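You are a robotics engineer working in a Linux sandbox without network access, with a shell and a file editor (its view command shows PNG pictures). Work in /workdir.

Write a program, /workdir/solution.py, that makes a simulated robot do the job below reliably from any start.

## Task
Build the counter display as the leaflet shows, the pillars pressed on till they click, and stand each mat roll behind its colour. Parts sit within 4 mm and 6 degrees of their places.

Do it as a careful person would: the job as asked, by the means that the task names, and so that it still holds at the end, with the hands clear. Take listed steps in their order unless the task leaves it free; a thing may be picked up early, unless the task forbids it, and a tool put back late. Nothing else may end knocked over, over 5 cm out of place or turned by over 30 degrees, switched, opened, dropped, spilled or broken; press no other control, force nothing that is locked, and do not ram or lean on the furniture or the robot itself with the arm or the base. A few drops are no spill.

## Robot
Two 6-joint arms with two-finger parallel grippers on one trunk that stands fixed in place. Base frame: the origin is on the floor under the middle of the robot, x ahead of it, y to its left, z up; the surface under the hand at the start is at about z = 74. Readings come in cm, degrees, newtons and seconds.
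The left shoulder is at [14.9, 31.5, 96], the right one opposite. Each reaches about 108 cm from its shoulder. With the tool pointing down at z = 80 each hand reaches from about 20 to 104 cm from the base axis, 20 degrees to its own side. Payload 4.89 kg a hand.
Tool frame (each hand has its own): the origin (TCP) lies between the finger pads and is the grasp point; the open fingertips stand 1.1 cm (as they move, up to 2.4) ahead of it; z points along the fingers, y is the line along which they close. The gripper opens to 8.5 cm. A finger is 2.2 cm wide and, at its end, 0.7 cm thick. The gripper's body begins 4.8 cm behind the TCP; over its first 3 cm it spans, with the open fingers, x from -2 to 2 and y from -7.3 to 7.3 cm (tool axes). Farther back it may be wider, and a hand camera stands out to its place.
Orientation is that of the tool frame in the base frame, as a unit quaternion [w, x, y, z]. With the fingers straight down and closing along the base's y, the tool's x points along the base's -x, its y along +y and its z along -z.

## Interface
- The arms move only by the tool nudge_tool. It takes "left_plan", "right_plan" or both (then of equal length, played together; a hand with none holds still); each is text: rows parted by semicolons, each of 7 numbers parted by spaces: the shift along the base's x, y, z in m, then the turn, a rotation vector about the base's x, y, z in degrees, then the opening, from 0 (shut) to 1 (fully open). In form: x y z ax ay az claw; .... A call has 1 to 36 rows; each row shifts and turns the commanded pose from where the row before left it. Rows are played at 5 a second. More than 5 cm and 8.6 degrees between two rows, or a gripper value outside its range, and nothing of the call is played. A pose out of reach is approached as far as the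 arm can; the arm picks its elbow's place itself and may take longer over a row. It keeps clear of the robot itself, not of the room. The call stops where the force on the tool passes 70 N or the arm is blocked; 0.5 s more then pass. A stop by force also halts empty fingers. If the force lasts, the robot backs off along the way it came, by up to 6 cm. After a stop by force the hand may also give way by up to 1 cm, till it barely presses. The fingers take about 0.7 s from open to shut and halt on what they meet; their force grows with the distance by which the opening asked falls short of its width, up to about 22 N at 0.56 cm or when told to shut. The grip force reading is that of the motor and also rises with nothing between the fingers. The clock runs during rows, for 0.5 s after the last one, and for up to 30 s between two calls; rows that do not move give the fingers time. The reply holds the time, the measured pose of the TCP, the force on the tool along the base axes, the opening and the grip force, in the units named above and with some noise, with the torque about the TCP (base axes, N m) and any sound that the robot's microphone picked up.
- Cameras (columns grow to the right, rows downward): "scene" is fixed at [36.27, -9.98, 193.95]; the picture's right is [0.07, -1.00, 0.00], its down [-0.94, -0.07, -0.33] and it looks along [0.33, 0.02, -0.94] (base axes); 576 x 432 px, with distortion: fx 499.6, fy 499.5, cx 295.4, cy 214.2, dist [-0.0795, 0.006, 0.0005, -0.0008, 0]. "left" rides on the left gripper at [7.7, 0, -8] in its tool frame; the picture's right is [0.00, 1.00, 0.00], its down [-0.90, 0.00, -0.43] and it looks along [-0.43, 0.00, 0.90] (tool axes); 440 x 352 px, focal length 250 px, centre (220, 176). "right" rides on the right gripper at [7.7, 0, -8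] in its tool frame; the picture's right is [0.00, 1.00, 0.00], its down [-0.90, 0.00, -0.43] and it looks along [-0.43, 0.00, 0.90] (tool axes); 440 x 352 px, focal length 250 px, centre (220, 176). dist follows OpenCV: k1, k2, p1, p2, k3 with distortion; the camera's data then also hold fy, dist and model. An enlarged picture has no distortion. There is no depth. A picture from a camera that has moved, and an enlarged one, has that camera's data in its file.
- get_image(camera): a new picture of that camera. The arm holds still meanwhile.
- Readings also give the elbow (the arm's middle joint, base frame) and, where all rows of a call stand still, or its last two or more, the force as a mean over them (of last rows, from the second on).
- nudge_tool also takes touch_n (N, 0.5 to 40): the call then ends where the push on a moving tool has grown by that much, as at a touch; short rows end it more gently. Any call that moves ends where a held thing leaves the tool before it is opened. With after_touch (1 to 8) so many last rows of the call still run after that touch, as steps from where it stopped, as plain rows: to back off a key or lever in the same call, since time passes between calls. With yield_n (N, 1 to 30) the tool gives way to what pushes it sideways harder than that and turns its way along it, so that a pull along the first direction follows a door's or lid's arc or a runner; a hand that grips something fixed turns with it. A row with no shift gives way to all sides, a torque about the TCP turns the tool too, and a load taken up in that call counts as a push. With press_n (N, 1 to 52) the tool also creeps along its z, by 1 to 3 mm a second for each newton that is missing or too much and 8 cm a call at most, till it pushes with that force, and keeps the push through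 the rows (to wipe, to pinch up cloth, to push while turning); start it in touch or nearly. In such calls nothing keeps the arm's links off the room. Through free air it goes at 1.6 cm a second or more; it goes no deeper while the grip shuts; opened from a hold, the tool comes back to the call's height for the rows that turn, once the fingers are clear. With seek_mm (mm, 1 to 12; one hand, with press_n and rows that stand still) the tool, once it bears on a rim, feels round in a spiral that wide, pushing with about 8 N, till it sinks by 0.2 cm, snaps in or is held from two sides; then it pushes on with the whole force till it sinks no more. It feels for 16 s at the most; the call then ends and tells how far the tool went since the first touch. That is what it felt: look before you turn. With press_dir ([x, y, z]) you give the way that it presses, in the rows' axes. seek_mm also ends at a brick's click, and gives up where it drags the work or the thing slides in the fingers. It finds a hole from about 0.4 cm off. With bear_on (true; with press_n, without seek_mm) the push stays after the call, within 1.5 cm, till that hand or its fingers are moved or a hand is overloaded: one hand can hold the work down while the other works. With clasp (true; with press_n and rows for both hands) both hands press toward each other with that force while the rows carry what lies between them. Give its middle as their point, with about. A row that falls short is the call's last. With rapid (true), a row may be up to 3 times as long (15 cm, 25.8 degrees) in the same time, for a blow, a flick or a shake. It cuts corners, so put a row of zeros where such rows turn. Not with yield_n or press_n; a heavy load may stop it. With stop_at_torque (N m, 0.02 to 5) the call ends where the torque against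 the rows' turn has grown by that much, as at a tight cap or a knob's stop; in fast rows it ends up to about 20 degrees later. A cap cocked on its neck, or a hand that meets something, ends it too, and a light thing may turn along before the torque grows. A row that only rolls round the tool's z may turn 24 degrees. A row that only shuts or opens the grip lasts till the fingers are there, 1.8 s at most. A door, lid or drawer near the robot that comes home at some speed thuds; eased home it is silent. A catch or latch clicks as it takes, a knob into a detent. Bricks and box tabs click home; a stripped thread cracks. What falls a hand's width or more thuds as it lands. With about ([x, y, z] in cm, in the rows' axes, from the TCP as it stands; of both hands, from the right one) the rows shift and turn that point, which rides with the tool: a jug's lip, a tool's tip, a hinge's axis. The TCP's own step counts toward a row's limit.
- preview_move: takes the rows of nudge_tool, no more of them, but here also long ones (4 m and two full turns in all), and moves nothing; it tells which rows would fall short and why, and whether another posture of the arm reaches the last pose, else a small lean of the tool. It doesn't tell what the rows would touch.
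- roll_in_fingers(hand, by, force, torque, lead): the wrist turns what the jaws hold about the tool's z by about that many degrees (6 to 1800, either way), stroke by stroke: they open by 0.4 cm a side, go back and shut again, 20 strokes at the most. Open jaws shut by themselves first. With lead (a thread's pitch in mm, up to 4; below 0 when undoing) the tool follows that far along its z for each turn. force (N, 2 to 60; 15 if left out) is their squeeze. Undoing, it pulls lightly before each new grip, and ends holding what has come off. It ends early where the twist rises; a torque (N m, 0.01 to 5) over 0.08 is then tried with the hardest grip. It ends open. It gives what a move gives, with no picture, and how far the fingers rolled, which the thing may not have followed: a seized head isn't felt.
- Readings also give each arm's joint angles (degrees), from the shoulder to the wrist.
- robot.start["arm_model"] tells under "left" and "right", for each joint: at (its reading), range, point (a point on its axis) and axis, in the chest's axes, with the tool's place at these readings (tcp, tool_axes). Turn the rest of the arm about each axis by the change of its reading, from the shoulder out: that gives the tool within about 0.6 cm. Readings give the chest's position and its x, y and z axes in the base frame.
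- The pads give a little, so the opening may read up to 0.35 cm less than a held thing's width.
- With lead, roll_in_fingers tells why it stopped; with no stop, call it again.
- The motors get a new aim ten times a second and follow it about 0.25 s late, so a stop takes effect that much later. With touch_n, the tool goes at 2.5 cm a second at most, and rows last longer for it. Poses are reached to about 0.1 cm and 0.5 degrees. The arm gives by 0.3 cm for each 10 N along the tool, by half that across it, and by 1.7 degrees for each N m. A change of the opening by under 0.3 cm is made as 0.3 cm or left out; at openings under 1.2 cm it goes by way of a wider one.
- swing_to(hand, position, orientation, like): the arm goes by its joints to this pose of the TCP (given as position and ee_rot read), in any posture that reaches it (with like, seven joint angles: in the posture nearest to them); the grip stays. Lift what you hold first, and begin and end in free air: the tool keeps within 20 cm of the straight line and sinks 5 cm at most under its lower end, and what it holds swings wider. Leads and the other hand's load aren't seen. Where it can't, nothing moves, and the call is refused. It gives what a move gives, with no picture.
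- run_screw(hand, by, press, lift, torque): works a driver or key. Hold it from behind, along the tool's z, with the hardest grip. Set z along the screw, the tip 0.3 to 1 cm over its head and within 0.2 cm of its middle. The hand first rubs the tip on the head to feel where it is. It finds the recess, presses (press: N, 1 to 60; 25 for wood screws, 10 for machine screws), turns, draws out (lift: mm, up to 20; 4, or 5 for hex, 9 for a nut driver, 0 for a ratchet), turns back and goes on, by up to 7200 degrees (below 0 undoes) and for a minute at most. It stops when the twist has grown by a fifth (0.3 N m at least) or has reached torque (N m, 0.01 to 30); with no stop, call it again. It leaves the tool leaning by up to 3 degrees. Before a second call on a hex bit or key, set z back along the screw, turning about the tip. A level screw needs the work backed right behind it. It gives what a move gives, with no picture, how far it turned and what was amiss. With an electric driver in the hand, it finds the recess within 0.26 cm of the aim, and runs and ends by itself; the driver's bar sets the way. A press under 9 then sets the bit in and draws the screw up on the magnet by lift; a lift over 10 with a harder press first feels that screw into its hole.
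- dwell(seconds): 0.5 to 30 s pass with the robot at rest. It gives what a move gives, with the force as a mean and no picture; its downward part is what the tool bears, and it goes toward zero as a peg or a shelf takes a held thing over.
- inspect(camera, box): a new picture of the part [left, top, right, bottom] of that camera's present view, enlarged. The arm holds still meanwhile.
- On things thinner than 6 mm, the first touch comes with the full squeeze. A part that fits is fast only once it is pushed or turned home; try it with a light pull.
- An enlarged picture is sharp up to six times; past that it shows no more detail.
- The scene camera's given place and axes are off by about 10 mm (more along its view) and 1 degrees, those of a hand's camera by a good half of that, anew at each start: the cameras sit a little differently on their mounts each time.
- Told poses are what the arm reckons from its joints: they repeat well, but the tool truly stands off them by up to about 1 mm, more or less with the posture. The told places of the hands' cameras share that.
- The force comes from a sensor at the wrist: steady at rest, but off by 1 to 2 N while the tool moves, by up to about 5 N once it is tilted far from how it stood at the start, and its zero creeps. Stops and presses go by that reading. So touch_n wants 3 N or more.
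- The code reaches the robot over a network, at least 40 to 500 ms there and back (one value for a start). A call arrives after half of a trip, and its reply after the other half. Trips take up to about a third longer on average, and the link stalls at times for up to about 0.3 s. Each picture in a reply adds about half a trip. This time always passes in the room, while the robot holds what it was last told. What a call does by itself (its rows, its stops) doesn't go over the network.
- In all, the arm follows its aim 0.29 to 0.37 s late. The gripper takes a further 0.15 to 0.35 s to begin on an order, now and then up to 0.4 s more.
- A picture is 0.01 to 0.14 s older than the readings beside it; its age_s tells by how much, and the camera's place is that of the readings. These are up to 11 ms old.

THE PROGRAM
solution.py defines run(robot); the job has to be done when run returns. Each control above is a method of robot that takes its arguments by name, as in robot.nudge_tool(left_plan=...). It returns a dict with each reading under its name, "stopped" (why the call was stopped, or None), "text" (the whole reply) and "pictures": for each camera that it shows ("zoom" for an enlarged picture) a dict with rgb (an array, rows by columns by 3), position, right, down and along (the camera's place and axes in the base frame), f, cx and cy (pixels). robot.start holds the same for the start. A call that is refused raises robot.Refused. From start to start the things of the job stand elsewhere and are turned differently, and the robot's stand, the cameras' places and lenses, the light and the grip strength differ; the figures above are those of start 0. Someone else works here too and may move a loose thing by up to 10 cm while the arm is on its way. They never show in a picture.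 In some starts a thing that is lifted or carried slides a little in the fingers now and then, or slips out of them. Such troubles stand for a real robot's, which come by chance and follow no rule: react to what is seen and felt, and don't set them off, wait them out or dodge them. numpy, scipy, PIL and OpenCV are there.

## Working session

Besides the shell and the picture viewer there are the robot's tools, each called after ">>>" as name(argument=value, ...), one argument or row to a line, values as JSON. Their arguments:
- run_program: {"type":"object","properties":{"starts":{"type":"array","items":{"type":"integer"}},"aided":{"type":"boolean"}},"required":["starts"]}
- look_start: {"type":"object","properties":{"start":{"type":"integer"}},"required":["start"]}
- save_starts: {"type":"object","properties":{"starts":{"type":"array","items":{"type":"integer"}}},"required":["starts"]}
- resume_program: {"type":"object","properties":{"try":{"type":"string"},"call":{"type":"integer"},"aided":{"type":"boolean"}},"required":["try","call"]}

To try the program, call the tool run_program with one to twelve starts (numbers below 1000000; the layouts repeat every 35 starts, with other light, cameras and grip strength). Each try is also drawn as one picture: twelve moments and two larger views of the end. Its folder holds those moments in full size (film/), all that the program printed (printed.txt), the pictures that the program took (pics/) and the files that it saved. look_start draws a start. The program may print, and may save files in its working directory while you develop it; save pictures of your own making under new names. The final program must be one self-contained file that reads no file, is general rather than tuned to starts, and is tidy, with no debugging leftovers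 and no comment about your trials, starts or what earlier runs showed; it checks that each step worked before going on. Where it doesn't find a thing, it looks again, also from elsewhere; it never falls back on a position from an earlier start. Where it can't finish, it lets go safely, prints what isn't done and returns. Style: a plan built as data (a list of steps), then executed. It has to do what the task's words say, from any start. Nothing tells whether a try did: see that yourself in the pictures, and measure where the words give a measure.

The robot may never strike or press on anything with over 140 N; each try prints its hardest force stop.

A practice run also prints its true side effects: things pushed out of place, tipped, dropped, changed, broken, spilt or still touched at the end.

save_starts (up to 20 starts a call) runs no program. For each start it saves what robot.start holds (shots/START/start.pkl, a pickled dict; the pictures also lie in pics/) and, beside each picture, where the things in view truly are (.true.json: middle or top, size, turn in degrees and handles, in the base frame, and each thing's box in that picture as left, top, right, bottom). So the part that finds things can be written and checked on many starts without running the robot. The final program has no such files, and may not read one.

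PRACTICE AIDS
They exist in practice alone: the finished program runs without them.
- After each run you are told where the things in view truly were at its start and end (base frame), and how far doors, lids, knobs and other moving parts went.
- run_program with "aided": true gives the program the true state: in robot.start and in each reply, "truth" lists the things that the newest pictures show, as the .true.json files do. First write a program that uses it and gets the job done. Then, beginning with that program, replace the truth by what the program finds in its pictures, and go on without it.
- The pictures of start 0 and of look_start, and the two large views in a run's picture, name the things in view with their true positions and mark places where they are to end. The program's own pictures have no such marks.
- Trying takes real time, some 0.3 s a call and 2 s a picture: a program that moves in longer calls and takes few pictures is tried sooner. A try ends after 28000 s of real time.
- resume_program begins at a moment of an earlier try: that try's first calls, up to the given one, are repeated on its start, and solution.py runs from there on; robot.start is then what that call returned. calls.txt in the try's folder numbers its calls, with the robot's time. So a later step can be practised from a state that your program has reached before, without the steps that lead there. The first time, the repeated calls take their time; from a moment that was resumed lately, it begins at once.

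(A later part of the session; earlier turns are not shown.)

```bash
cd /workdir && cat src/p3_vision.py
```

```text
# ---------------------------------------------------------------- pictures

TABLE_COLOUR = np.array([120, 150, 180], np.float32)
HUES = [(TABLE, -0.22, 0.18), (FLOOR, -0.27, -0.21), (WHITE, 0.02, -0.03), (WOOD, 0.22, -0.32),
        (RED, 1.0, -0.08), (PINK, 0.45, 0.13), (PURPLE, 0.4, 0.45), (PURPLE, 0.8, 0.7)]


def white_balance(colour, usual):
    """The gains that give the table its known colour; the usual ones where it hardly shows."""
    red, green, blue = colour.transpose(2, 0, 1)
    table = (blue > 1.2 * red) & (blue > 1.07 * green) & (green > 1.06 * red) & (blue > 80)
    return TABLE_COLOUR / np.median(colour[table], axis=0) if table.mean() > 0.15 else usual


def colour_labels(colour):
    red, green, blue = np.log(colour + 6).transpose(2, 0, 1)
    misfit = [(red - green - a) ** 2 + (blue - green - b) ** 2 for _, a, b in HUES]
    labels = np.array([hue[0] for hue in HUES], np.uint8)[np.argmin(misfit, axis=0)]
    light, blueness = colour.mean(2), blue - red
    labels[(labels == WHITE) & (blueness > 0.08) & (light < 215)] = TABLE
    labels[(labels & (WHITE | TABLE) > 0) & (light < 112 - 115 * blueness.clip(0, 0.5))] = DARK
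    return labels


class Picture:
    """A hand camera's picture: its colours, their labels and the camera's pose."""

    def __init__(self, shot, pose, gains):
        self.pose, self.focal = pose, shot["f"]
        self.centre = np.array([shot["cx"], shot["cy"]]) - 0.5
        self.size = np.array(shot["rgb"].shape[1::-1])
        colour = cv2.GaussianBlur(np.float32(shot["rgb"]), (0, 0), 0.7)
        self.gains = white_balance(colour, gains)
        self.colour = colour * self.gains
        self.labels = colour_labels(self.colour)
        glaring = (self.labels == WHITE) & (colour[..., 0] > 248) & (colour[..., 2] < 228)
        self.labels[glaring & (self.colour[..., 2] < 0.87 * self.colour[..., 0])] = WOOD

    def project(self, points):
        local = (points - self.pose[:3, 3]) @ self.pose[:3, :3]
        depth = np.maximum(local[..., 2], 0.5)
        return self.focal * local[..., :2] / depth[..., None] + self.centre, depth

    def ahead(self, solid):
        """The corners of that part of a solid which lies ahead of the camera."""
        corners = solid.corners()
        depth = (corners - self.pose[:3, 3]) @ self.pose[:3, 2] - 2
        front = depth > 0
        share = depth[front, None] / (depth[front, None] - depth[~front])
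        cuts = corners[front, None] + share[..., None] * (corners[~front] - corners[front, None])
        return np.vstack([corners[front], cuts.reshape(-1, 3)])

    def read(self, image, pixels, mode=cv2.INTER_NEAREST):
        return cv2.remap(image, np.float32(pixels), None, mode, borderValue=0)

    def blot(self, balls, margin):
        """Takes the labels off what these balls cover."""
        centres = apply(inv(self.pose), balls[:, :3])
        ahead = (centres[:, 2] > 0) & (np.linalg.norm(centres, axis=1) > balls[:, 3] + 3)
        centres, radii = centres[ahead], balls[ahead, 3] + margin
        columns, rows = np.meshgrid(*(np.arange(1.5, length, 4) for length in self.size))
        rays = np.dstack([columns - self.centre[0], rows - self.centre[1], 0 * rows + self.focal])
        along = rays / np.linalg.norm(rays, axis=2, keepdims=True) @ centres.T
        covered = np.uint8(((centres ** 2).sum(1) - along ** 2 < radii ** 2).any(2))
        self.labels[cv2.resize(covered, self.size.tolist(), interpolation=cv2.INTER_NEAREST) > 0] = 0

    def labels_without(self, solids):
        labels = self.labels.copy()
        for corners in map(self.ahead, solids):
            if len(corners):
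                hull = cv2.convexHull(np.int32(self.project(corners)[0] + 0.5))
                cv2.fillConvexPoly(labels, hull, 0)
                cv2.polylines(labels, [hull], True, 0, 3)
        return labels


# ---------------------------------------------------------------- searching the table

CELL = 0.5
GRID = np.stack(np.meshgrid(np.arange(48, 135, CELL), np.arange(-66, 66, CELL), indexing="ij"), -1)


def at_height(flat, height):
    return np.concatenate([flat, np.full(flat.shape[:-1] + (1,), TABLE_TOP + height)], -1)


def evidence(pictures, known, height, colours):
    """For each place at this height, how many pictures show: anything, these colours, others."""
    masks = [solid for thing in known for solid in thing.solids()
             if (solid.colours or WHITE | DARK | TABLE) & colours or solid.corners()[:, 2].max() > TABLE_TOP + height + 1]
    points = at_height(GRID, height)
    labels = np.stack([p.read(p.labels_without(masks), p.project(points)[0]) for p in pictures])
    shown = (labels > 0, labels & colours > 0, (labels > 0) & (labels & (colours | FLOOR) == 0))
    return [np.float32(count.sum(0)) for count in shown]


def mean_over(region, counts):
    return cv2.filter2D(counts, -1, np.float32(region / region.sum()), borderType=cv2.BORDER_CONSTANT)


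def table_share(pictures, known, width):
    """For each place, how much of a square this wide around it shows the bare table."""
    seen, table, _ = evidence(pictures, known, 0.0, TABLE)
    square = np.ones((int(width / CELL) | 1,) * 2)
    return mean_over(square, table / np.maximum(seen, 1)) / (mean_over(square, seen.clip(0, 1)) + 0.1)


def search(pictures, known, kind, rest, layers, yaws):
    """The likeliest places for a thing that rests so: its sections filled, their surroundings not."""
    reach = int((np.linalg.norm(Thing(kind, rest).corners()[:, :2], axis=1).max() + 2) / CELL)
    steps = np.arange(-reach, reach + 1) * CELL
    window = np.stack(np.meshgrid(steps, steps, indexing="ij"), -1)
    counts = [evidence(pictures, known, *layer) for layer in layers]
    on_table = table_share(pictures, known, 12 + 2 * reach * CELL) > 0.12
    totals = []
    for yaw in yaws:
        thing, total = Thing(kind, shift(z=TABLE_TOP) @ turn(z=yaw) @ rest), 0
        for (height, _), (seen, alike, other) in zip(layers, counts):
            points = at_height(window, height)
            gap = thing.gap(points)
            for hole in thing.solids(HOLES):
                off_centre = np.linalg.norm((points - hole.pose[:3, 3])[..., :2], axis=-1)
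                gap = np.maximum(gap, hole.half[0] - off_centre)
            inside, around = gap < 0.1, (gap > 0.4) & (gap < 1.4)
            filled = mean_over(inside, alike) / (mean_over(inside, seen) + 0.4)
            clear = (mean_over(around, other) + 0.1) / (mean_over(around, seen) + 0.2)
            total = total + on_table * filled * clear / len(layers)
        totals.append(total)
    best, turns = np.max(totals, axis=0), np.argmax(totals, axis=0)
    for _ in range(4):
        cell = np.unravel_index(best.argmax(), best.shape)
        pose = shift(*GRID[cell], TABLE_TOP) @ turn(z=yaws[turns[cell]]) @ rest
        yield best[cell], Thing(kind, pose)
        best = best * (np.linalg.norm(GRID - GRID[cell], axis=-1) > reach * CELL)


# ---------------------------------------------------------------- fitting outlines

ROUGH, FINE = (1.2, 0.8, 0.5, 0.3), (0.5, 0.3, 0.2, 0.15)  # how far off edges are sought, in turn


def outline(picture, solid):
    """Points on a solid's outline and the outward directions there in the picture."""
    corners, eye = picture.ahead(solid), apply(inv(solid.pose), picture.pose[:3, 3])
    edge_on = abs(eye[solid.half.argmin()]) < 0.2 * np.linalg.norm(eye)
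    if not len(corners) or (edge_on and solid.half.min() < 0.25 and not solid.is_rod):
        return np.zeros((0, 3)), np.zeros((0, 2))
    pixels = picture.project(corners)[0]
    first = cv2.convexHull(np.float32(pixels), returnPoints=False)[:, 0]
    second = np.roll(first, -1)
    sides = pixels[second] - pixels[first]
    lengths = np.hypot(*sides.T) + 1e-9
    normals = sides[:, ::-1] * [1, -1] / lengths[:, None]
    lengths = np.minimum(lengths, 900)
    ends = np.cumsum(lengths)
    along = np.linspace(0, ends[-1], int(max(ends[-1] / 6, 20)), endpoint=False)
    side = np.searchsorted(ends, along)
    left = ((ends[side] - along) / lengths[side])[:, None]
    return corners[first[side]] * left + corners[second[side]] * (1 - left), normals[side]


def hole_outline(picture, hole):
    """Points on the rim of what shows through a hole, and the directions into it."""
    corners = hole.corners()
    rims = picture.project(corners)[0].reshape(2, -1, 2)
    tangents = (np.roll(rims, -1, 1) - np.roll(rims, 1, 1)).reshape(-1, 2)
    normals = tangents[:, ::-1] * [1, -1] / (np.hypot(*tangents.T)[:, None] + 1e-9)
    normals *= np.sign((normals * (rims.mean(1, keepdims=True) - rims).reshape(-1, 2)).sum(1))[:, None]
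    eye, local = apply(inv(hole.pose), picture.pose[:3, 3]), apply(inv(hole.pose), corners)
    opposite = local + (eye - local) * (2 * local[:, 2:] / (local[:, 2:] - eye[2]))
    shows = np.hypot(*opposite[:, :2].T) < hole.half[0]
    return corners[shows], normals[shows]


def expected_edges(picture, thing, scene):
    """The points of a thing's outline that should show: point, direction and inner colours."""
    eye, parts = picture.pose[:3, 3], []
    own = thing.solids()
    around = [solid for other in scene if other is not thing for solid in other.solids()]
    rims = [(s, s, *outline(picture, s)) for s in own if s.colours]
    rims += [(own[0], hole, *hole_outline(picture, hole)) for hole in thing.solids(HOLES)]
    for owner, rim, points, normals in rims:
        pixels = picture.project(points)[0]
        inside = ((pixels > 3) & (pixels < picture.size - 4)).all(1)
        parts += [np.column_stack([points, normals, np.full((len(points), 2), [
            rim.colours, next(k for k, s in enumerate(own) if s is owner)])])[inside]]
    edges = np.vstack(parts)
    edges = edges[::len(edges) // 400 + 1]
    points, normals, colours, owners = edges[:, :3], edges[:, 3:5], np.uint8(edges[:, 5]), edges[:, 6]
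    pixels, depth = picture.project(points)
    beside = points + (normals @ picture.pose[:3, :2].T) * (3 * depth / picture.focal)[:, None]
    solids = own + around
    others = owners != np.arange(len(solids))[:, None]
    margins = [-0.06] * len(own) + [0.1] * len(around)
    hidden = np.array([s.entry(eye, points, m) for s, m in zip(solids, margins)]) < 1 - 0.3 / depth
    behind = np.where(others, [s.entry(eye, beside, 0 if s.colours else -0.03) for s in solids], np.inf)
    backdrop = np.array([s.colours for s in solids])[behind.argmin(0)] * np.isfinite(behind.min(0))
    shows = ~(hidden & others).any(0) & ((backdrop == 0) | (colours & backdrop != backdrop))
    return points[shows], normals[shows], colours[shows]


def measure_edges(picture, points, normals, colours, span):
    """How many pixels outward of each point its edge lies: NaN if none, nothing if unseen."""
    pixels, depth = picture.project(points)
    reach = np.maximum(span * picture.focal / depth, 2.0)
    steps = np.arange(-int(2 * reach.max()) - 6, int(2 * reach.max()) + 7) / 2
    lines = pixels[:, None] + steps[:, None] * normals[:, None]
    across = (normals[:, ::-1] * [1, -1])[:, None]
    profile = sum(picture.read(picture.colour, lines + k * across, cv2.INTER_LINEAR) for k in (-1, 0, 1))
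    labels = picture.read(picture.labels, lines)
    change = (profile[:, 6:-4] - profile[:, 4:-6]) / 3
    tint = profile[:, :-10] / (np.linalg.norm(profile[:, :-10], axis=2, keepdims=True) + 1)
    slope = np.linalg.norm(change - 0.78 * tint * (change * tint).sum(2, keepdims=True), axis=2)
    inner, outer = labels[:, :-10], labels[:, 10:]
    steps = steps[5:-5]
    step_out = (inner & colours[:, None] > 0) & (outer & colours[:, None] == 0) & (outer > 0)
    # The pillars mirror their surroundings and the base's sides are white too: there the shade tells.
    light = np.log(profile[..., 2] + 1)
    drop = (light[:, :-10] - light[:, 10:]) * (outer > 0)
    dimmed = (np.maximum.accumulate(light, 1) - light)[:, :-10] > 0.12
    dark, white = colours[:, None] == DARK, colours[:, None] == WHITE
    step_out |= dark & (inner & (DARK | TABLE | WHITE) > 0) & (drop < -0.14)
    step_out |= white & (inner == WHITE) & (drop > 0.08)
    step_out &= ~(white & dimmed)
    peak = (slope >= np.roll(slope, 1, 1)) & (slope >= np.roll(slope, -1, 1)) & (slope > 3)
    merit = np.sqrt(slope) * step_out * peak * np.maximum(1 - (steps / reach[:, None]) ** 2, 0)
    best, row = merit.argmax(1).clip(1, len(steps) - 2), np.arange(len(points))
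    before, top, after = (slope[row, best + k] for k in (-1, 0, 1))
    offsets = steps[best] + 0.25 * (before - after) / np.minimum(before - 2 * top + after, -1e-6)
    middle = len(steps) // 2
    seen = (inner[:, middle] > 0) & (outer[:, middle] > 0)
    return np.where(merit[row, best] > 0, offsets, np.nan), seen


class Freedom:
    """One unknown motion that things or cameras share, each about its own pivot."""

    def __init__(self, movers, spread, pivots=None):
        self.movers, self.spread = movers, np.array(spread, float)
        pivots = pivots or [mover.pose for mover in movers]
        self.pivots = [inv(mover.pose) @ pivot for mover, pivot in zip(movers, pivots)]
        self.amount = np.zeros(6)

    def effect(self, mover, points, pulls):
        if mover not in self.movers:
            return np.zeros((len(points), 6))
        frame = mover.pose @ self.pivots[self.movers.index(mover)]
        twist = np.radians(np.cross(points - frame[:3, 3], pulls))
        return np.hstack([pulls @ frame[:3, :3], twist @ frame[:3, :3]]) * self.spread

    def move(self, amount):
        self.amount += amount
        for mover, pivot in zip(self.movers, self.pivots):
            mover.pose = mover.pose @ pivot @ offset(amount * self.spread) @ inv(pivot)


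def sliding(things, spread=2.0):
    """The freedom of things that may shift and turn together on the table."""
    pivot = shift(*things[0].middle())
    spin = 0 if things[0].is_rod() and not things[0].is_lying() else 8 * spread
    return Freedom(things, [spread, spread, 0, 0, 0, spin], [pivot] * len(things))


def fit(pictures, things, freedoms, scene, spans):
    """Moves things and cameras within their freedoms till the outlines lie on the edges seen."""
    for span in spans:
        effects, errors, weights = [np.zeros((0, 6 * len(freedoms)))], [np.zeros(0)], [np.zeros(0)]
        for picture, thing in product(pictures, things):
            points, normals, colours = expected_edges(picture, thing, scene)
            if len(points) < 5:
                continue
            offsets = measure_edges(picture, points, normals, colours, span)[0]
            found = np.isfinite(offsets)
            points, normals, offsets = points[found], normals[found], offsets[found]
            pixels, depth = picture.project(points)
            slant = -((pixels - picture.centre) * normals).sum(1) / picture.focal
            pulls = np.column_stack([normals, slant]) @ picture.pose[:3, :3].T
            noise = np.hypot(0.4 * depth / picture.focal, max(0.015, (span - 0.2) / 4))
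            effect = np.hstack([f.effect(thing, points, pulls) - f.effect(picture, points, pulls)
                                for f in freedoms])
            effects.append(effect / noise[:, None])
            errors.append(offsets * depth / picture.focal / noise)
            weights.append(np.full(len(points), min(1, 30 / (len(points) + 1))))
        effect, error, weight = np.vstack(effects), np.concatenate(errors), np.concatenate(weights)
        moved = np.concatenate([f.amount for f in freedoms])
        step = np.zeros(len(moved))
        for tolerance in (8, 4, 2, 1.5, 1.5):
            trusted = effect.T * weight / (1 + ((error - effect @ step) / tolerance) ** 2) ** 2
            step = np.linalg.solve(trusted @ effect + np.eye(len(step)), trusted @ error - moved)
        for freedom, amount in zip(freedoms, step.reshape(-1, 6)):
            freedom.move(amount)


def support(pictures, things, scene, span=0.15):
    """The share of the things' outlines that is seen where it is expected."""
    found = expected = 0
    for picture, thing in product(pictures, things):
        points, normals, colours = expected_edges(picture, thing, scene)
        if len(points):
            offsets, seen = measure_edges(picture, points, normals, colours, span)
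            found, expected = found + np.isfinite(offsets[seen]).sum(), expected + seen.sum()
    return found / (expected + 5)


def needed(thing):
    """The support that confirms a thing. The deck needs more: a hole further on it looks alike."""
    return 0.72 if thing.kind == "deck" else 0.45


def follow(pictures, things, group, scene, spread=2.0):
    """Fits things near their place, and the group that moves along; tells whether they are there."""
    before, results = [member.pose for member in group], []
    for spans, doubt in ((FINE, 0), ((1.2, 0.8) + FINE, 0.03)):
        fit(pictures, things, [sliding(group, spread)], scene, spans)
        results.append((support(pictures, things, scene) - doubt, [member.pose for member in group]))
        for member, pose in zip(group, before):
            member.pose = pose
        if results[-1][0] > 0.85:
            break
    score, poses = max(results, key=lambda result: result[0])
    if score > needed(things[0]):
        for member, pose in zip(group, poses):
            member.pose = pose
    return score > needed(things[0])


# ---------------------------------------------------------------- finding things

ALL_ROUND, HALF_ROUND = np.arange(0, 360, 6), np.arange(0, 180, 6)


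def lying(radius, length):
    return shift(-length / 2, 0, radius) @ turn(y=90)


# For each kind the ways it may rest: its pose, the sections that give it away, the turns to try.
RESTS = {
    "base": [(np.eye(4), [(1.8, WHITE)], HALF_ROUND)],
    "deck": [(shift(z=height), [(height + 0.5, WOOD)], ALL_ROUND) for height in (0, 8)],
    "roll holder": [(np.eye(4), [(3.0, WOOD)], HALF_ROUND)],
    "card": [(shift(z=1.6), [(13.1, RED), (16.1, RED)], np.arange(-180, 0, 4))],
    "leaflet": [(np.eye(4), [(0.3, WHITE | WOOD | PINK | RED)], np.arange(-126, -53, 4))],
    "pillar": [(np.eye(4), [(h, DARK) for h in (1.0, 3.0, 5.5)], [0]),
               (lying(1.0, 7.0), [(1.0, DARK)], np.arange(0, 360, 12))],
    **{kind: [(shift(z=0.6), [(15.4, colour)], [0]),
              (lying(1.6, 15.0), [(1.6, colour | WHITE)], np.arange(0, 180, 8))]
       for kind, colour in zip(COLUMNS, (RED, PINK, PURPLE))},
}


def reversed_rod(rod):
    """The same rod, turned end for end on the spot."""
    pivot = shift(*rod.middle())
    return Thing(rod.kind, pivot @ turn(z=180) @ inv(pivot) @ rod.pose)


def variants(thing):
    """The poses that a search does not tell apart."""
    if thing.kind == "leaflet":
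        return [Thing(thing.kind, thing.pose @ shift(x)) for x in (0, -6, 6)]
    return [thing, reversed_rod(thing)] if thing.kind == "pillar" else [thing]


def find(kind, pictures, known, rests=None):
    """The thing of this kind that the pictures show best besides the known ones, and how well."""
    best = (0, None)
    for rest in rests or RESTS[kind]:
        for score, thing in search(pictures, known, kind, *rest):
            if score < max(best[0], 0.15):
                break
            for guess in variants(thing):
                vague = (4, 3, 2) if kind == "leaflet" else ()
                fit(pictures, [guess], [sliding([guess], 4.0)], known, vague + ROUGH)
                merit = np.sqrt(score) * support(pictures, [guess], known, 0.2)
                best = max(best, (merit, guess), key=lambda pair: pair[0])
    return best


def face_front(base, pictures):
    """Turns the model of the base so that its recesses lie where their rims show."""
    rims = np.vstack([1.7 * circle(24) + (x, y, 1.9) for x, y in RECESSES])

    def brightness(pose):
        values = []
        for picture in pictures:
            pixels = picture.project(apply(pose, rims)[None])[0]
            light = picture.read(picture.colour, pixels, cv2.INTER_LINEAR).mean(2)
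            values.append(light[picture.read(picture.labels, pixels) & (WHITE | DARK) > 0])
        return np.concatenate(values).mean()

    base.pose = min(base.pose, base.pose @ turn(z=180), key=brightness)
```

```bash
cd /workdir && cat src/p4_motion.py
```

```text
# ---------------------------------------------------------------- the arms

def camera_pose(shot):
    pose = shift(*shot["position"])
    axes = np.column_stack([shot["right"], shot["down"], shot["along"]])
    pose[:3, :3] = Rotation.from_matrix(axes).as_matrix()
    return pose


class Arm:
    """One arm: its readings, its camera and what it holds."""

    def __init__(self, robot, side):
        self.robot, self.side = robot, side
        self.load, self.in_hand = None, None
        self.grip, self.origin = None, None  # which grip the load is held with, and where it was
        self.heard = ""
        self.mount, self.hand_margin = np.eye(4), 0.7
        self.gains = np.ones(3, np.float32)
        self.read(robot.start)
        self.opening = self.gap
        told_tool = camera_pose(robot.start["pictures"][side]) @ inv(CAMERA)
        self.camera_shift = shift(*self.tool[:3, 3] - told_tool[:3, 3])

    def read(self, reply):
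        w, x, y, z = reply[self.side + "_ee_rot"]
        tool = shift(*reply[self.side + "_position"])
        tool[:3, :3] = Rotation.from_quat([x, y, z, w]).as_matrix()
        self.set_tool(tool)
        self.gap = reply[self.side + "_finger_gap"]
        self.heard += str(reply.get("heard") or "")

    def call(self, control, **arguments):
        try:
            return getattr(self.robot, control)(**arguments)
        except self.robot.Refused as refusal:
            raise Trouble(f"refused: {refusal}") from None

    def set_tool(self, tool):
        self.tool = tool
        if self.load:
            self.load.pose = tool @ self.in_hand

    def hold(self, thing):
        self.load = thing
        self.in_hand = inv(self.tool) @ thing.pose if thing else None

    def holds(self, part):
        width = HANDLING[part.kind].width
        return 0.8 * width - 0.2 < self.gap < width + 0.4

    def check_load(self):
        if self.load and not self.holds(self.load):
            raise Trouble(f"the {self.load.kind} has slipped out of the fingers")

    def carried(self):
        """The balls of hand and load in the tool frame."""
        load = Thing(self.load.kind, self.in_hand).solids()[:2] if self.load else []
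        return np.vstack([hand_balls(self.gap)] + [solid.balls() for solid in load])

    def balls(self, tool=None):
        centres, radii = arm_balls(self.side, self.tool if tool is None else tool, self.carried())
        return np.nan_to_num(np.column_stack([centres[0], radii]))

    def play(self, poses, opening=None, **options):
        """Goes through these poses; tells whether the motion was stopped on the way."""
        self.opening = self.opening if opening is None else opening
        claw = min(self.opening / FULL_GAP, 1)
        rows = [" ".join(f"{value:.5f}" for value in (*(b - a)[:3, 3] / 100, *turn_between(a, b), claw))
                for a, b in zip([self.tool] + poses, poses)]
        for first in range(0, len(rows), 36):
            plan = {self.side + "_plan": "; ".join(rows[first:first + 36])}
            reply = self.call("nudge_tool", **plan, **options)
            self.read(reply)
            self.check_load()
            if reply["stopped"]:
                return True
        return False

    def take_way(self, way, opening=None):
        if self.play(way + way[-1:], opening) or distance(self.tool, way[-1]) > 1.5:
            raise Trouble("the arm was stopped on its way")

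    def go(self, goal, step=2.0):
        self.take_way(straight(self.tool, goal, step))

    def feel(self, goal, force, step=0.5):
        """Goes straight on till the goal or a touch; tells whether it touched."""
        return self.play(straight(self.tool, goal, step), touch_n=force)

    def seek(self, force):
        """Feels round for the way in, then pushes straight down with this force."""
        self.play([self.tool] * 3, press_n=force, press_dir=[0, 0, -1], seek_mm=6)

    def set_opening(self, opening):
        self.play([self.tool], opening)

    def picture(self, around=None):
        """A picture of the hand's camera, enlarged around these points if any are given."""
        if around is None:
            shot = self.call("get_image", camera=self.side)["pictures"][self.side]
        else:
            shot = self.call("inspect", camera=self.side, box=self.box_around(around))["pictures"]["zoom"]
        camera = self.camera_shift @ camera_pose(shot)
        self.set_tool(camera @ inv(CAMERA))
        picture = Picture(shot, camera @ self.mount, self.gains)
        hand = hand_balls(self.gap)
        picture.blot(np.column_stack([apply(self.tool, hand[:, :3]), hand[:, 3]]), self.hand_margin)
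        self.gains = picture.gains
        return picture

    def box_around(self, points):
        whole = self.robot.start["pictures"][self.side]
        size = np.array(whole["rgb"].shape[1::-1])
        local = apply(inv(self.tool @ CAMERA @ self.mount), points)
        pixels = whole["f"] * local[:, :2] / np.maximum(local[:, 2:], 1) + (whole["cx"], whole["cy"])
        low, high = (pixels.min(0) - 12).clip(0, size), (pixels.max(0) + 12).clip(0, size)
        extent = size * np.clip(((high - low) / size).max(), 0.2, 1)
        corner = ((low + high - extent) / 2).clip(0, size - extent)
        return [int(value) for value in (*corner, *(corner + extent))]


# ---------------------------------------------------------------- keeping clear

FAR = 4.0


def clearance(side, tools, carried, things, other_arm=None):
    """For each tool pose the least gap to the things and the other arm; -inf if out of reach."""
    tools = np.reshape(tools, (-1, 4, 4))
    gaps, within = np.full(len(tools), -np.inf), reachable(side, tools)
    if not within.any():
        return gaps
    centres, radii = arm_balls(side, tools[within], carried)
    radii = np.broadcast_to(radii, centres.shape[:2])
    least = np.full(radii.shape, FAR)
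    for thing in things:
        corners = thing.corners()
        low, high = corners.min(0), corners.max(0)
        near = (np.abs(centres - (low + high) / 2) < (high - low) / 2 + radii[..., None] + FAR).all(-1)
        if near.any():
            least[near] = np.minimum(least[near], thing.gap(centres[near]) - radii[near])
    if other_arm is not None:
        apart = cdist(centres.reshape(-1, 3), other_arm[:, :3]) - other_arm[:, 3]
        least = np.minimum(least, apart.min(1).reshape(least.shape) - radii - 2)
    gaps[within] = least.min(1)
    return gaps


def strain(side, tools):
    """A cost that grows as the joints near their limits."""
    joints = solve_arm(side, tools)[0]
    margin = np.minimum(joints - JOINT_LOW, JOINT_HIGH - joints)
    return np.nan_to_num((np.maximum(1 - margin / 20, 0) ** 2).sum(1), nan=np.inf)


def joint_way(side, start, goal):
    """The poses after start on the way by the joints, each within one row of the last."""
    first, last = solve_arm(side, [start, goal])[0]
    count = int(np.abs(last - first).max() / 8) + 1
    while True:
        way = [tool_at(side, first + (last - first) * k / count) for k in range(1, count)] + [goal]
        longest = max(max(distance(a, b) / 4.4, np.linalg.norm(turn_between(a, b)) / 8)
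                      for a, b in zip([start] + way, way))
        if longest <= 1:
            return way
        count = int(count * longest) + 1


def plain_exits(side, end):
    """Ways out of a tight place, upward and towards the shoulder: cost, corner, last pose."""
    inward = (apply(MIRROR[side], SHOULDER) - end[:3, 3]) * [1, 1, 0]
    inward /= np.linalg.norm(inward)
    for up, back in product((0, 3, 6, 10, 14, 19, 25, 32), (0, 7, 16, 28)):
        for early in (0, 0.5) if up and back else (0,):
            yield up + 1.2 * back + early, shift(z=up * early) @ end, shift(*up * UP + back * inward) @ end


def odd_exits(side, end):
    """The plain ways out and many more, in all directions and with the tool turning."""
    yield from plain_exits(side, end)
    dice = np.random.default_rng(0)
    for _ in range(300):
        way, spin = dice.uniform((-15, -15, 0), (15, 15, 25)), dice.normal(0, (12, 12, 70))
        corner = placed(turn(z=spin[2] * dice.random()) @ end, end[:3, 3] + UP * way[2] * dice.random())
        yield np.linalg.norm(way) + np.linalg.norm(spin) / 5, corner, placed(turn(*spin) @ end, end[:3, 3] + way)


def route(side, start, goal, gaps):
    """A way of one row per pose from start to goal, judged by the function gaps."""
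    def free(exits, end):
        allowed, found, options = min(gaps([end])[0] - 0.1, 1.0), [], list(exits(side, end))
        for (cost, corner, via), room in zip(options, gaps([via for _, _, via in options])):
            if room > 2:
                way = [pose for a, b in ((end, corner), (corner, via)) if not np.allclose(a, b)
                       for pose in straight(a, b, 3)]
                rooms = gaps(way + [via])
                drags = any(room < -0.6 and np.hypot(*(pose - end)[:2, 3]) > 0.1 for pose, room in zip(way, rooms))
                if rooms.min() > allowed and not drags:
                    found.append((cost + 25 * (room < 2.8), way))
        return sorted(found, key=lambda pair: pair[0])[:45]

    first = []
    if not reachable(side, start)[0]:
        near = [start @ offset(sign * size * row) for size in (1, 2.5, 4) for sign in (-1, 1)
                for row in np.diag([1, 1, 1, 2, 2, 2])]
        start = max(near, key=lambda tool: gaps([tool])[0])
        first = [start]
    if not reachable(side, [start, goal]).all():
        raise Trouble("the pose is out of reach")
    for exits in (plain_exits, odd_exits):
        pairs = product(free(exits, start), free(exits, goal))
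        for (_, out), (_, into) in sorted(pairs, key=lambda pair: pair[0][0] + pair[1][0]):
            way = joint_way(side, ([start] + out)[-1], ([goal] + into)[-1])
            if gaps(way).min() > 2:
                return first + out + out[-1:] + way + ([goal] + into)[::-1]
    raise Trouble("no free way")


def viewpoints(side, point, away):
    """Tool poses whose camera sees this point, clear of the fingers, from so far away."""
    heading = np.degrees(np.arctan2(*(point - apply(MIRROR[side], SHOULDER))[1::-1]))
    turns = [pointing(heading + aside, tilt, roll) for tilt in (0, 15, 30, 45)
             for aside in ((-45, 0, 45) if tilt else (0,)) for roll in range(-180, 180, 20)]
    sight = apply(CAMERA, np.array([0, -0.14, 0.99]) * away)
    return np.array([placed(tool, point - tool[:3, :3] @ sight) for tool in turns])


# ---------------------------------------------------------------- choosing grips

APPROACH = 5.0


@dataclass
class Handling:
    """How a kind of part is gripped. A grip is a cost and the tool's pose on the part."""
    width: float
    opening: float
    twins: list
    grips: list
    give: float = 1.0  # how freely the part sits across the pads


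def grip(point, tilt, ahead, heading=0):
    """The tool, leaning by tilt, with this point of the part so far ahead of its TCP."""
    return shift(*point) @ pointing(heading, tilt) @ shift(z=-ahead)


def tip_grip(height, tilt, radius):
    """A grip with the fingertips' corners only, as a rod that lies on the table needs it."""
    sine, cosine = np.sin(np.radians(abs(tilt))), np.cos(np.radians(tilt))
    return grip((0, 0, height), tilt, fingertip(2 * radius) - (radius - 0.17 - 1.1 * cosine) / sine)


def either_way(*tilts):
    return sorted({sign * tilt for tilt in tilts for sign in (1, -1)})


def blind(tilt):
    """The cost of a grip that puts the camera over a rod's top, from where it misses the seat."""
    return BLIND * (tilt < -10)


BLIND = 20
ABOUT_AXIS = [turn(z=angle) for angle in range(0, 360, 15)]
ROLL_HANDLING = Handling(
    3.2, 4.7, ABOUT_AXIS + [twin @ shift(z=15) @ turn(x=180) for twin in ABOUT_AXIS],
    [(abs(tilt - 20) / 10 + cost, grip((0, 0, height), tilt, ahead)) for tilt in (0, 10, 20, 30, 45)
     for cost, height, ahead in ((0, 13.0, 0.8), (0.4, 13.8, 1.3))]
    + [(5 + blind(tilt), tip_grip(11.5, tilt, 1.6)) for tilt in either_way(45, 60)]
    + [(6 + abs(height - 7.5), tip_grip(height, 90, 1.6)) for height in (4.5, 7.5, 10.5)])
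HANDLING = {
    "pillar": Handling(
        2.0, 3.8, ABOUT_AXIS,
        [(abs(tilt - 10) / 30 + blind(tilt), grip((0, 0, 4.4), tilt, 0.7)) for tilt in either_way(0, 15, 30, 45)]
        + [(2 + abs(tilt) / 40 + blind(tilt), tip_grip(4.2, tilt, 1.0)) for tilt in either_way(45, 55, 65)]
        + [(4, tip_grip(height, tilt, 1.0)) for height in (1.5, 3.0, 4.5) for tilt in either_way(90)]),
    "deck": Handling(
        1.5, 3.6, [np.eye(4)],
        [(abs(tilt) / 25 + abs(x) / 3,
          grip((x, SLOT, 0.8 + 1.1 * np.sin(np.radians(abs(tilt)))), tilt, fingertip(1.5), heading))
         for x in either_way(0, 3) for tilt in either_way(0, 15, 30, 45) for heading in (0, 180)]),
    "card": Handling(
        0.4, 6.0, [np.eye(4), turn(z=180)],
        [(abs(tilt) / 40 + abs(x) / 6, grip((x, 0, 13.3), tilt, 0.9, heading))
         for x in either_way(0, 3.5, 6.5) for tilt in either_way(0, 20, 40, 55, 70) for heading in (0, 180)],
        give=0.2),
    **dict.fromkeys(COLUMNS, ROLL_HANDLING),
}
SKEWS = either_way(0, 6, 12, 17, 22)


def rise_to_free(thing, things, room=0.9):
    """How far a thing must go straight up to be so far clear of the others."""
    balls = np.vstack([solid.balls() for solid in thing.solids()[:2]])
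    for rise in np.arange(2, 20, 0.5):
        points = balls[:, :3] + rise * UP
        if min((other.gap(points) - balls[:, 3]).min() for other in things) > room:
            break
    return rise


class Stance:
    """A part at a place, and what it costs to grip it or let it go there."""

    def __init__(self, part, things, headroom=0.0, skews=(0,)):
        self.part, self.things, self.skews = part, things, skews
        self.handling = HANDLING[part.kind]
        self.rise = rise_to_free(part, things)
        self.lift = self.rise + headroom
        self.escape = rise_to_free(part, things, 2.8)
        self.known = {}

    def best(self, side, number):
        """The cost and the tool's pose for one of the part's grips, in its best variant."""
        if (side, number) not in self.known:
            hold = self.handling.grips[number][1]
            square = [self.part.pose @ twin @ hold for twin in self.handling.twins]
            tools = np.array([placed(turn(z=skew) @ tool, tool[:3, 3]) for skew in self.skews for tool in square])
            costs = np.repeat(np.abs(self.skews) / 2.5, len(self.handling.twins)) + self.costs(side, tools)
            self.known[side, number] = costs.min(), tools[costs.argmin()]
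        return self.known[side, number]

    def gripped(self, side, number):
        """The part's pose, turned into the twin on which this grip is best."""
        return self.best(side, number)[1] @ inv(self.handling.grips[number][1])

    def costs(self, side, tools):
        raised = shift(z=self.lift) @ tools
        costs = 2 * strain(side, tools) + strain(side, raised) + np.where(tools[:, 2, 2] < -0.2, 0, np.inf)
        costs += np.minimum(strain(side, shift(z=self.escape) @ tools), 2) / 2
        able = np.isfinite(costs)
        if able.any():
            hand = hand_balls(self.handling.opening)
            near = [tools[able] @ shift(z=-back) for back in (0, 1.5, 3, APPROACH)]
            above = [shift(z=self.lift * share) @ tools[able] for share in (0.3, 0.6, 1)]
            own = clearance(side, near, hand, [self.part, THE_TABLE]).reshape(4, -1).min(0)
            gaps = clearance(side, near + above, hand, self.things).reshape(7, -1).min(0)
            roll = solve_arm(side, tools[able])[0][:, 5]
            costs[able] += np.where((own > 0.15) & (gaps > 0.2), 3 * np.maximum(1 - gaps, 0) + np.abs(roll) / 400, np.inf)
        return costs


def choose_grip(source, target, tried=()):
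    """The cheapest way to carry a part with one grip: cost, side, grip number."""
    best = (np.inf, None, None)
    grips = source.handling.grips
    for number in np.argsort([cost for cost, _ in grips]):
        for side in MIRROR:
            cost = grips[number][0] + 0.7 * tried.count((side, number))
            for stance in (source, target):
                cost += stance.best(side, number)[0] if cost < best[0] else 0
            if cost < best[0]:
                best = (cost, side, number)
    return best
```

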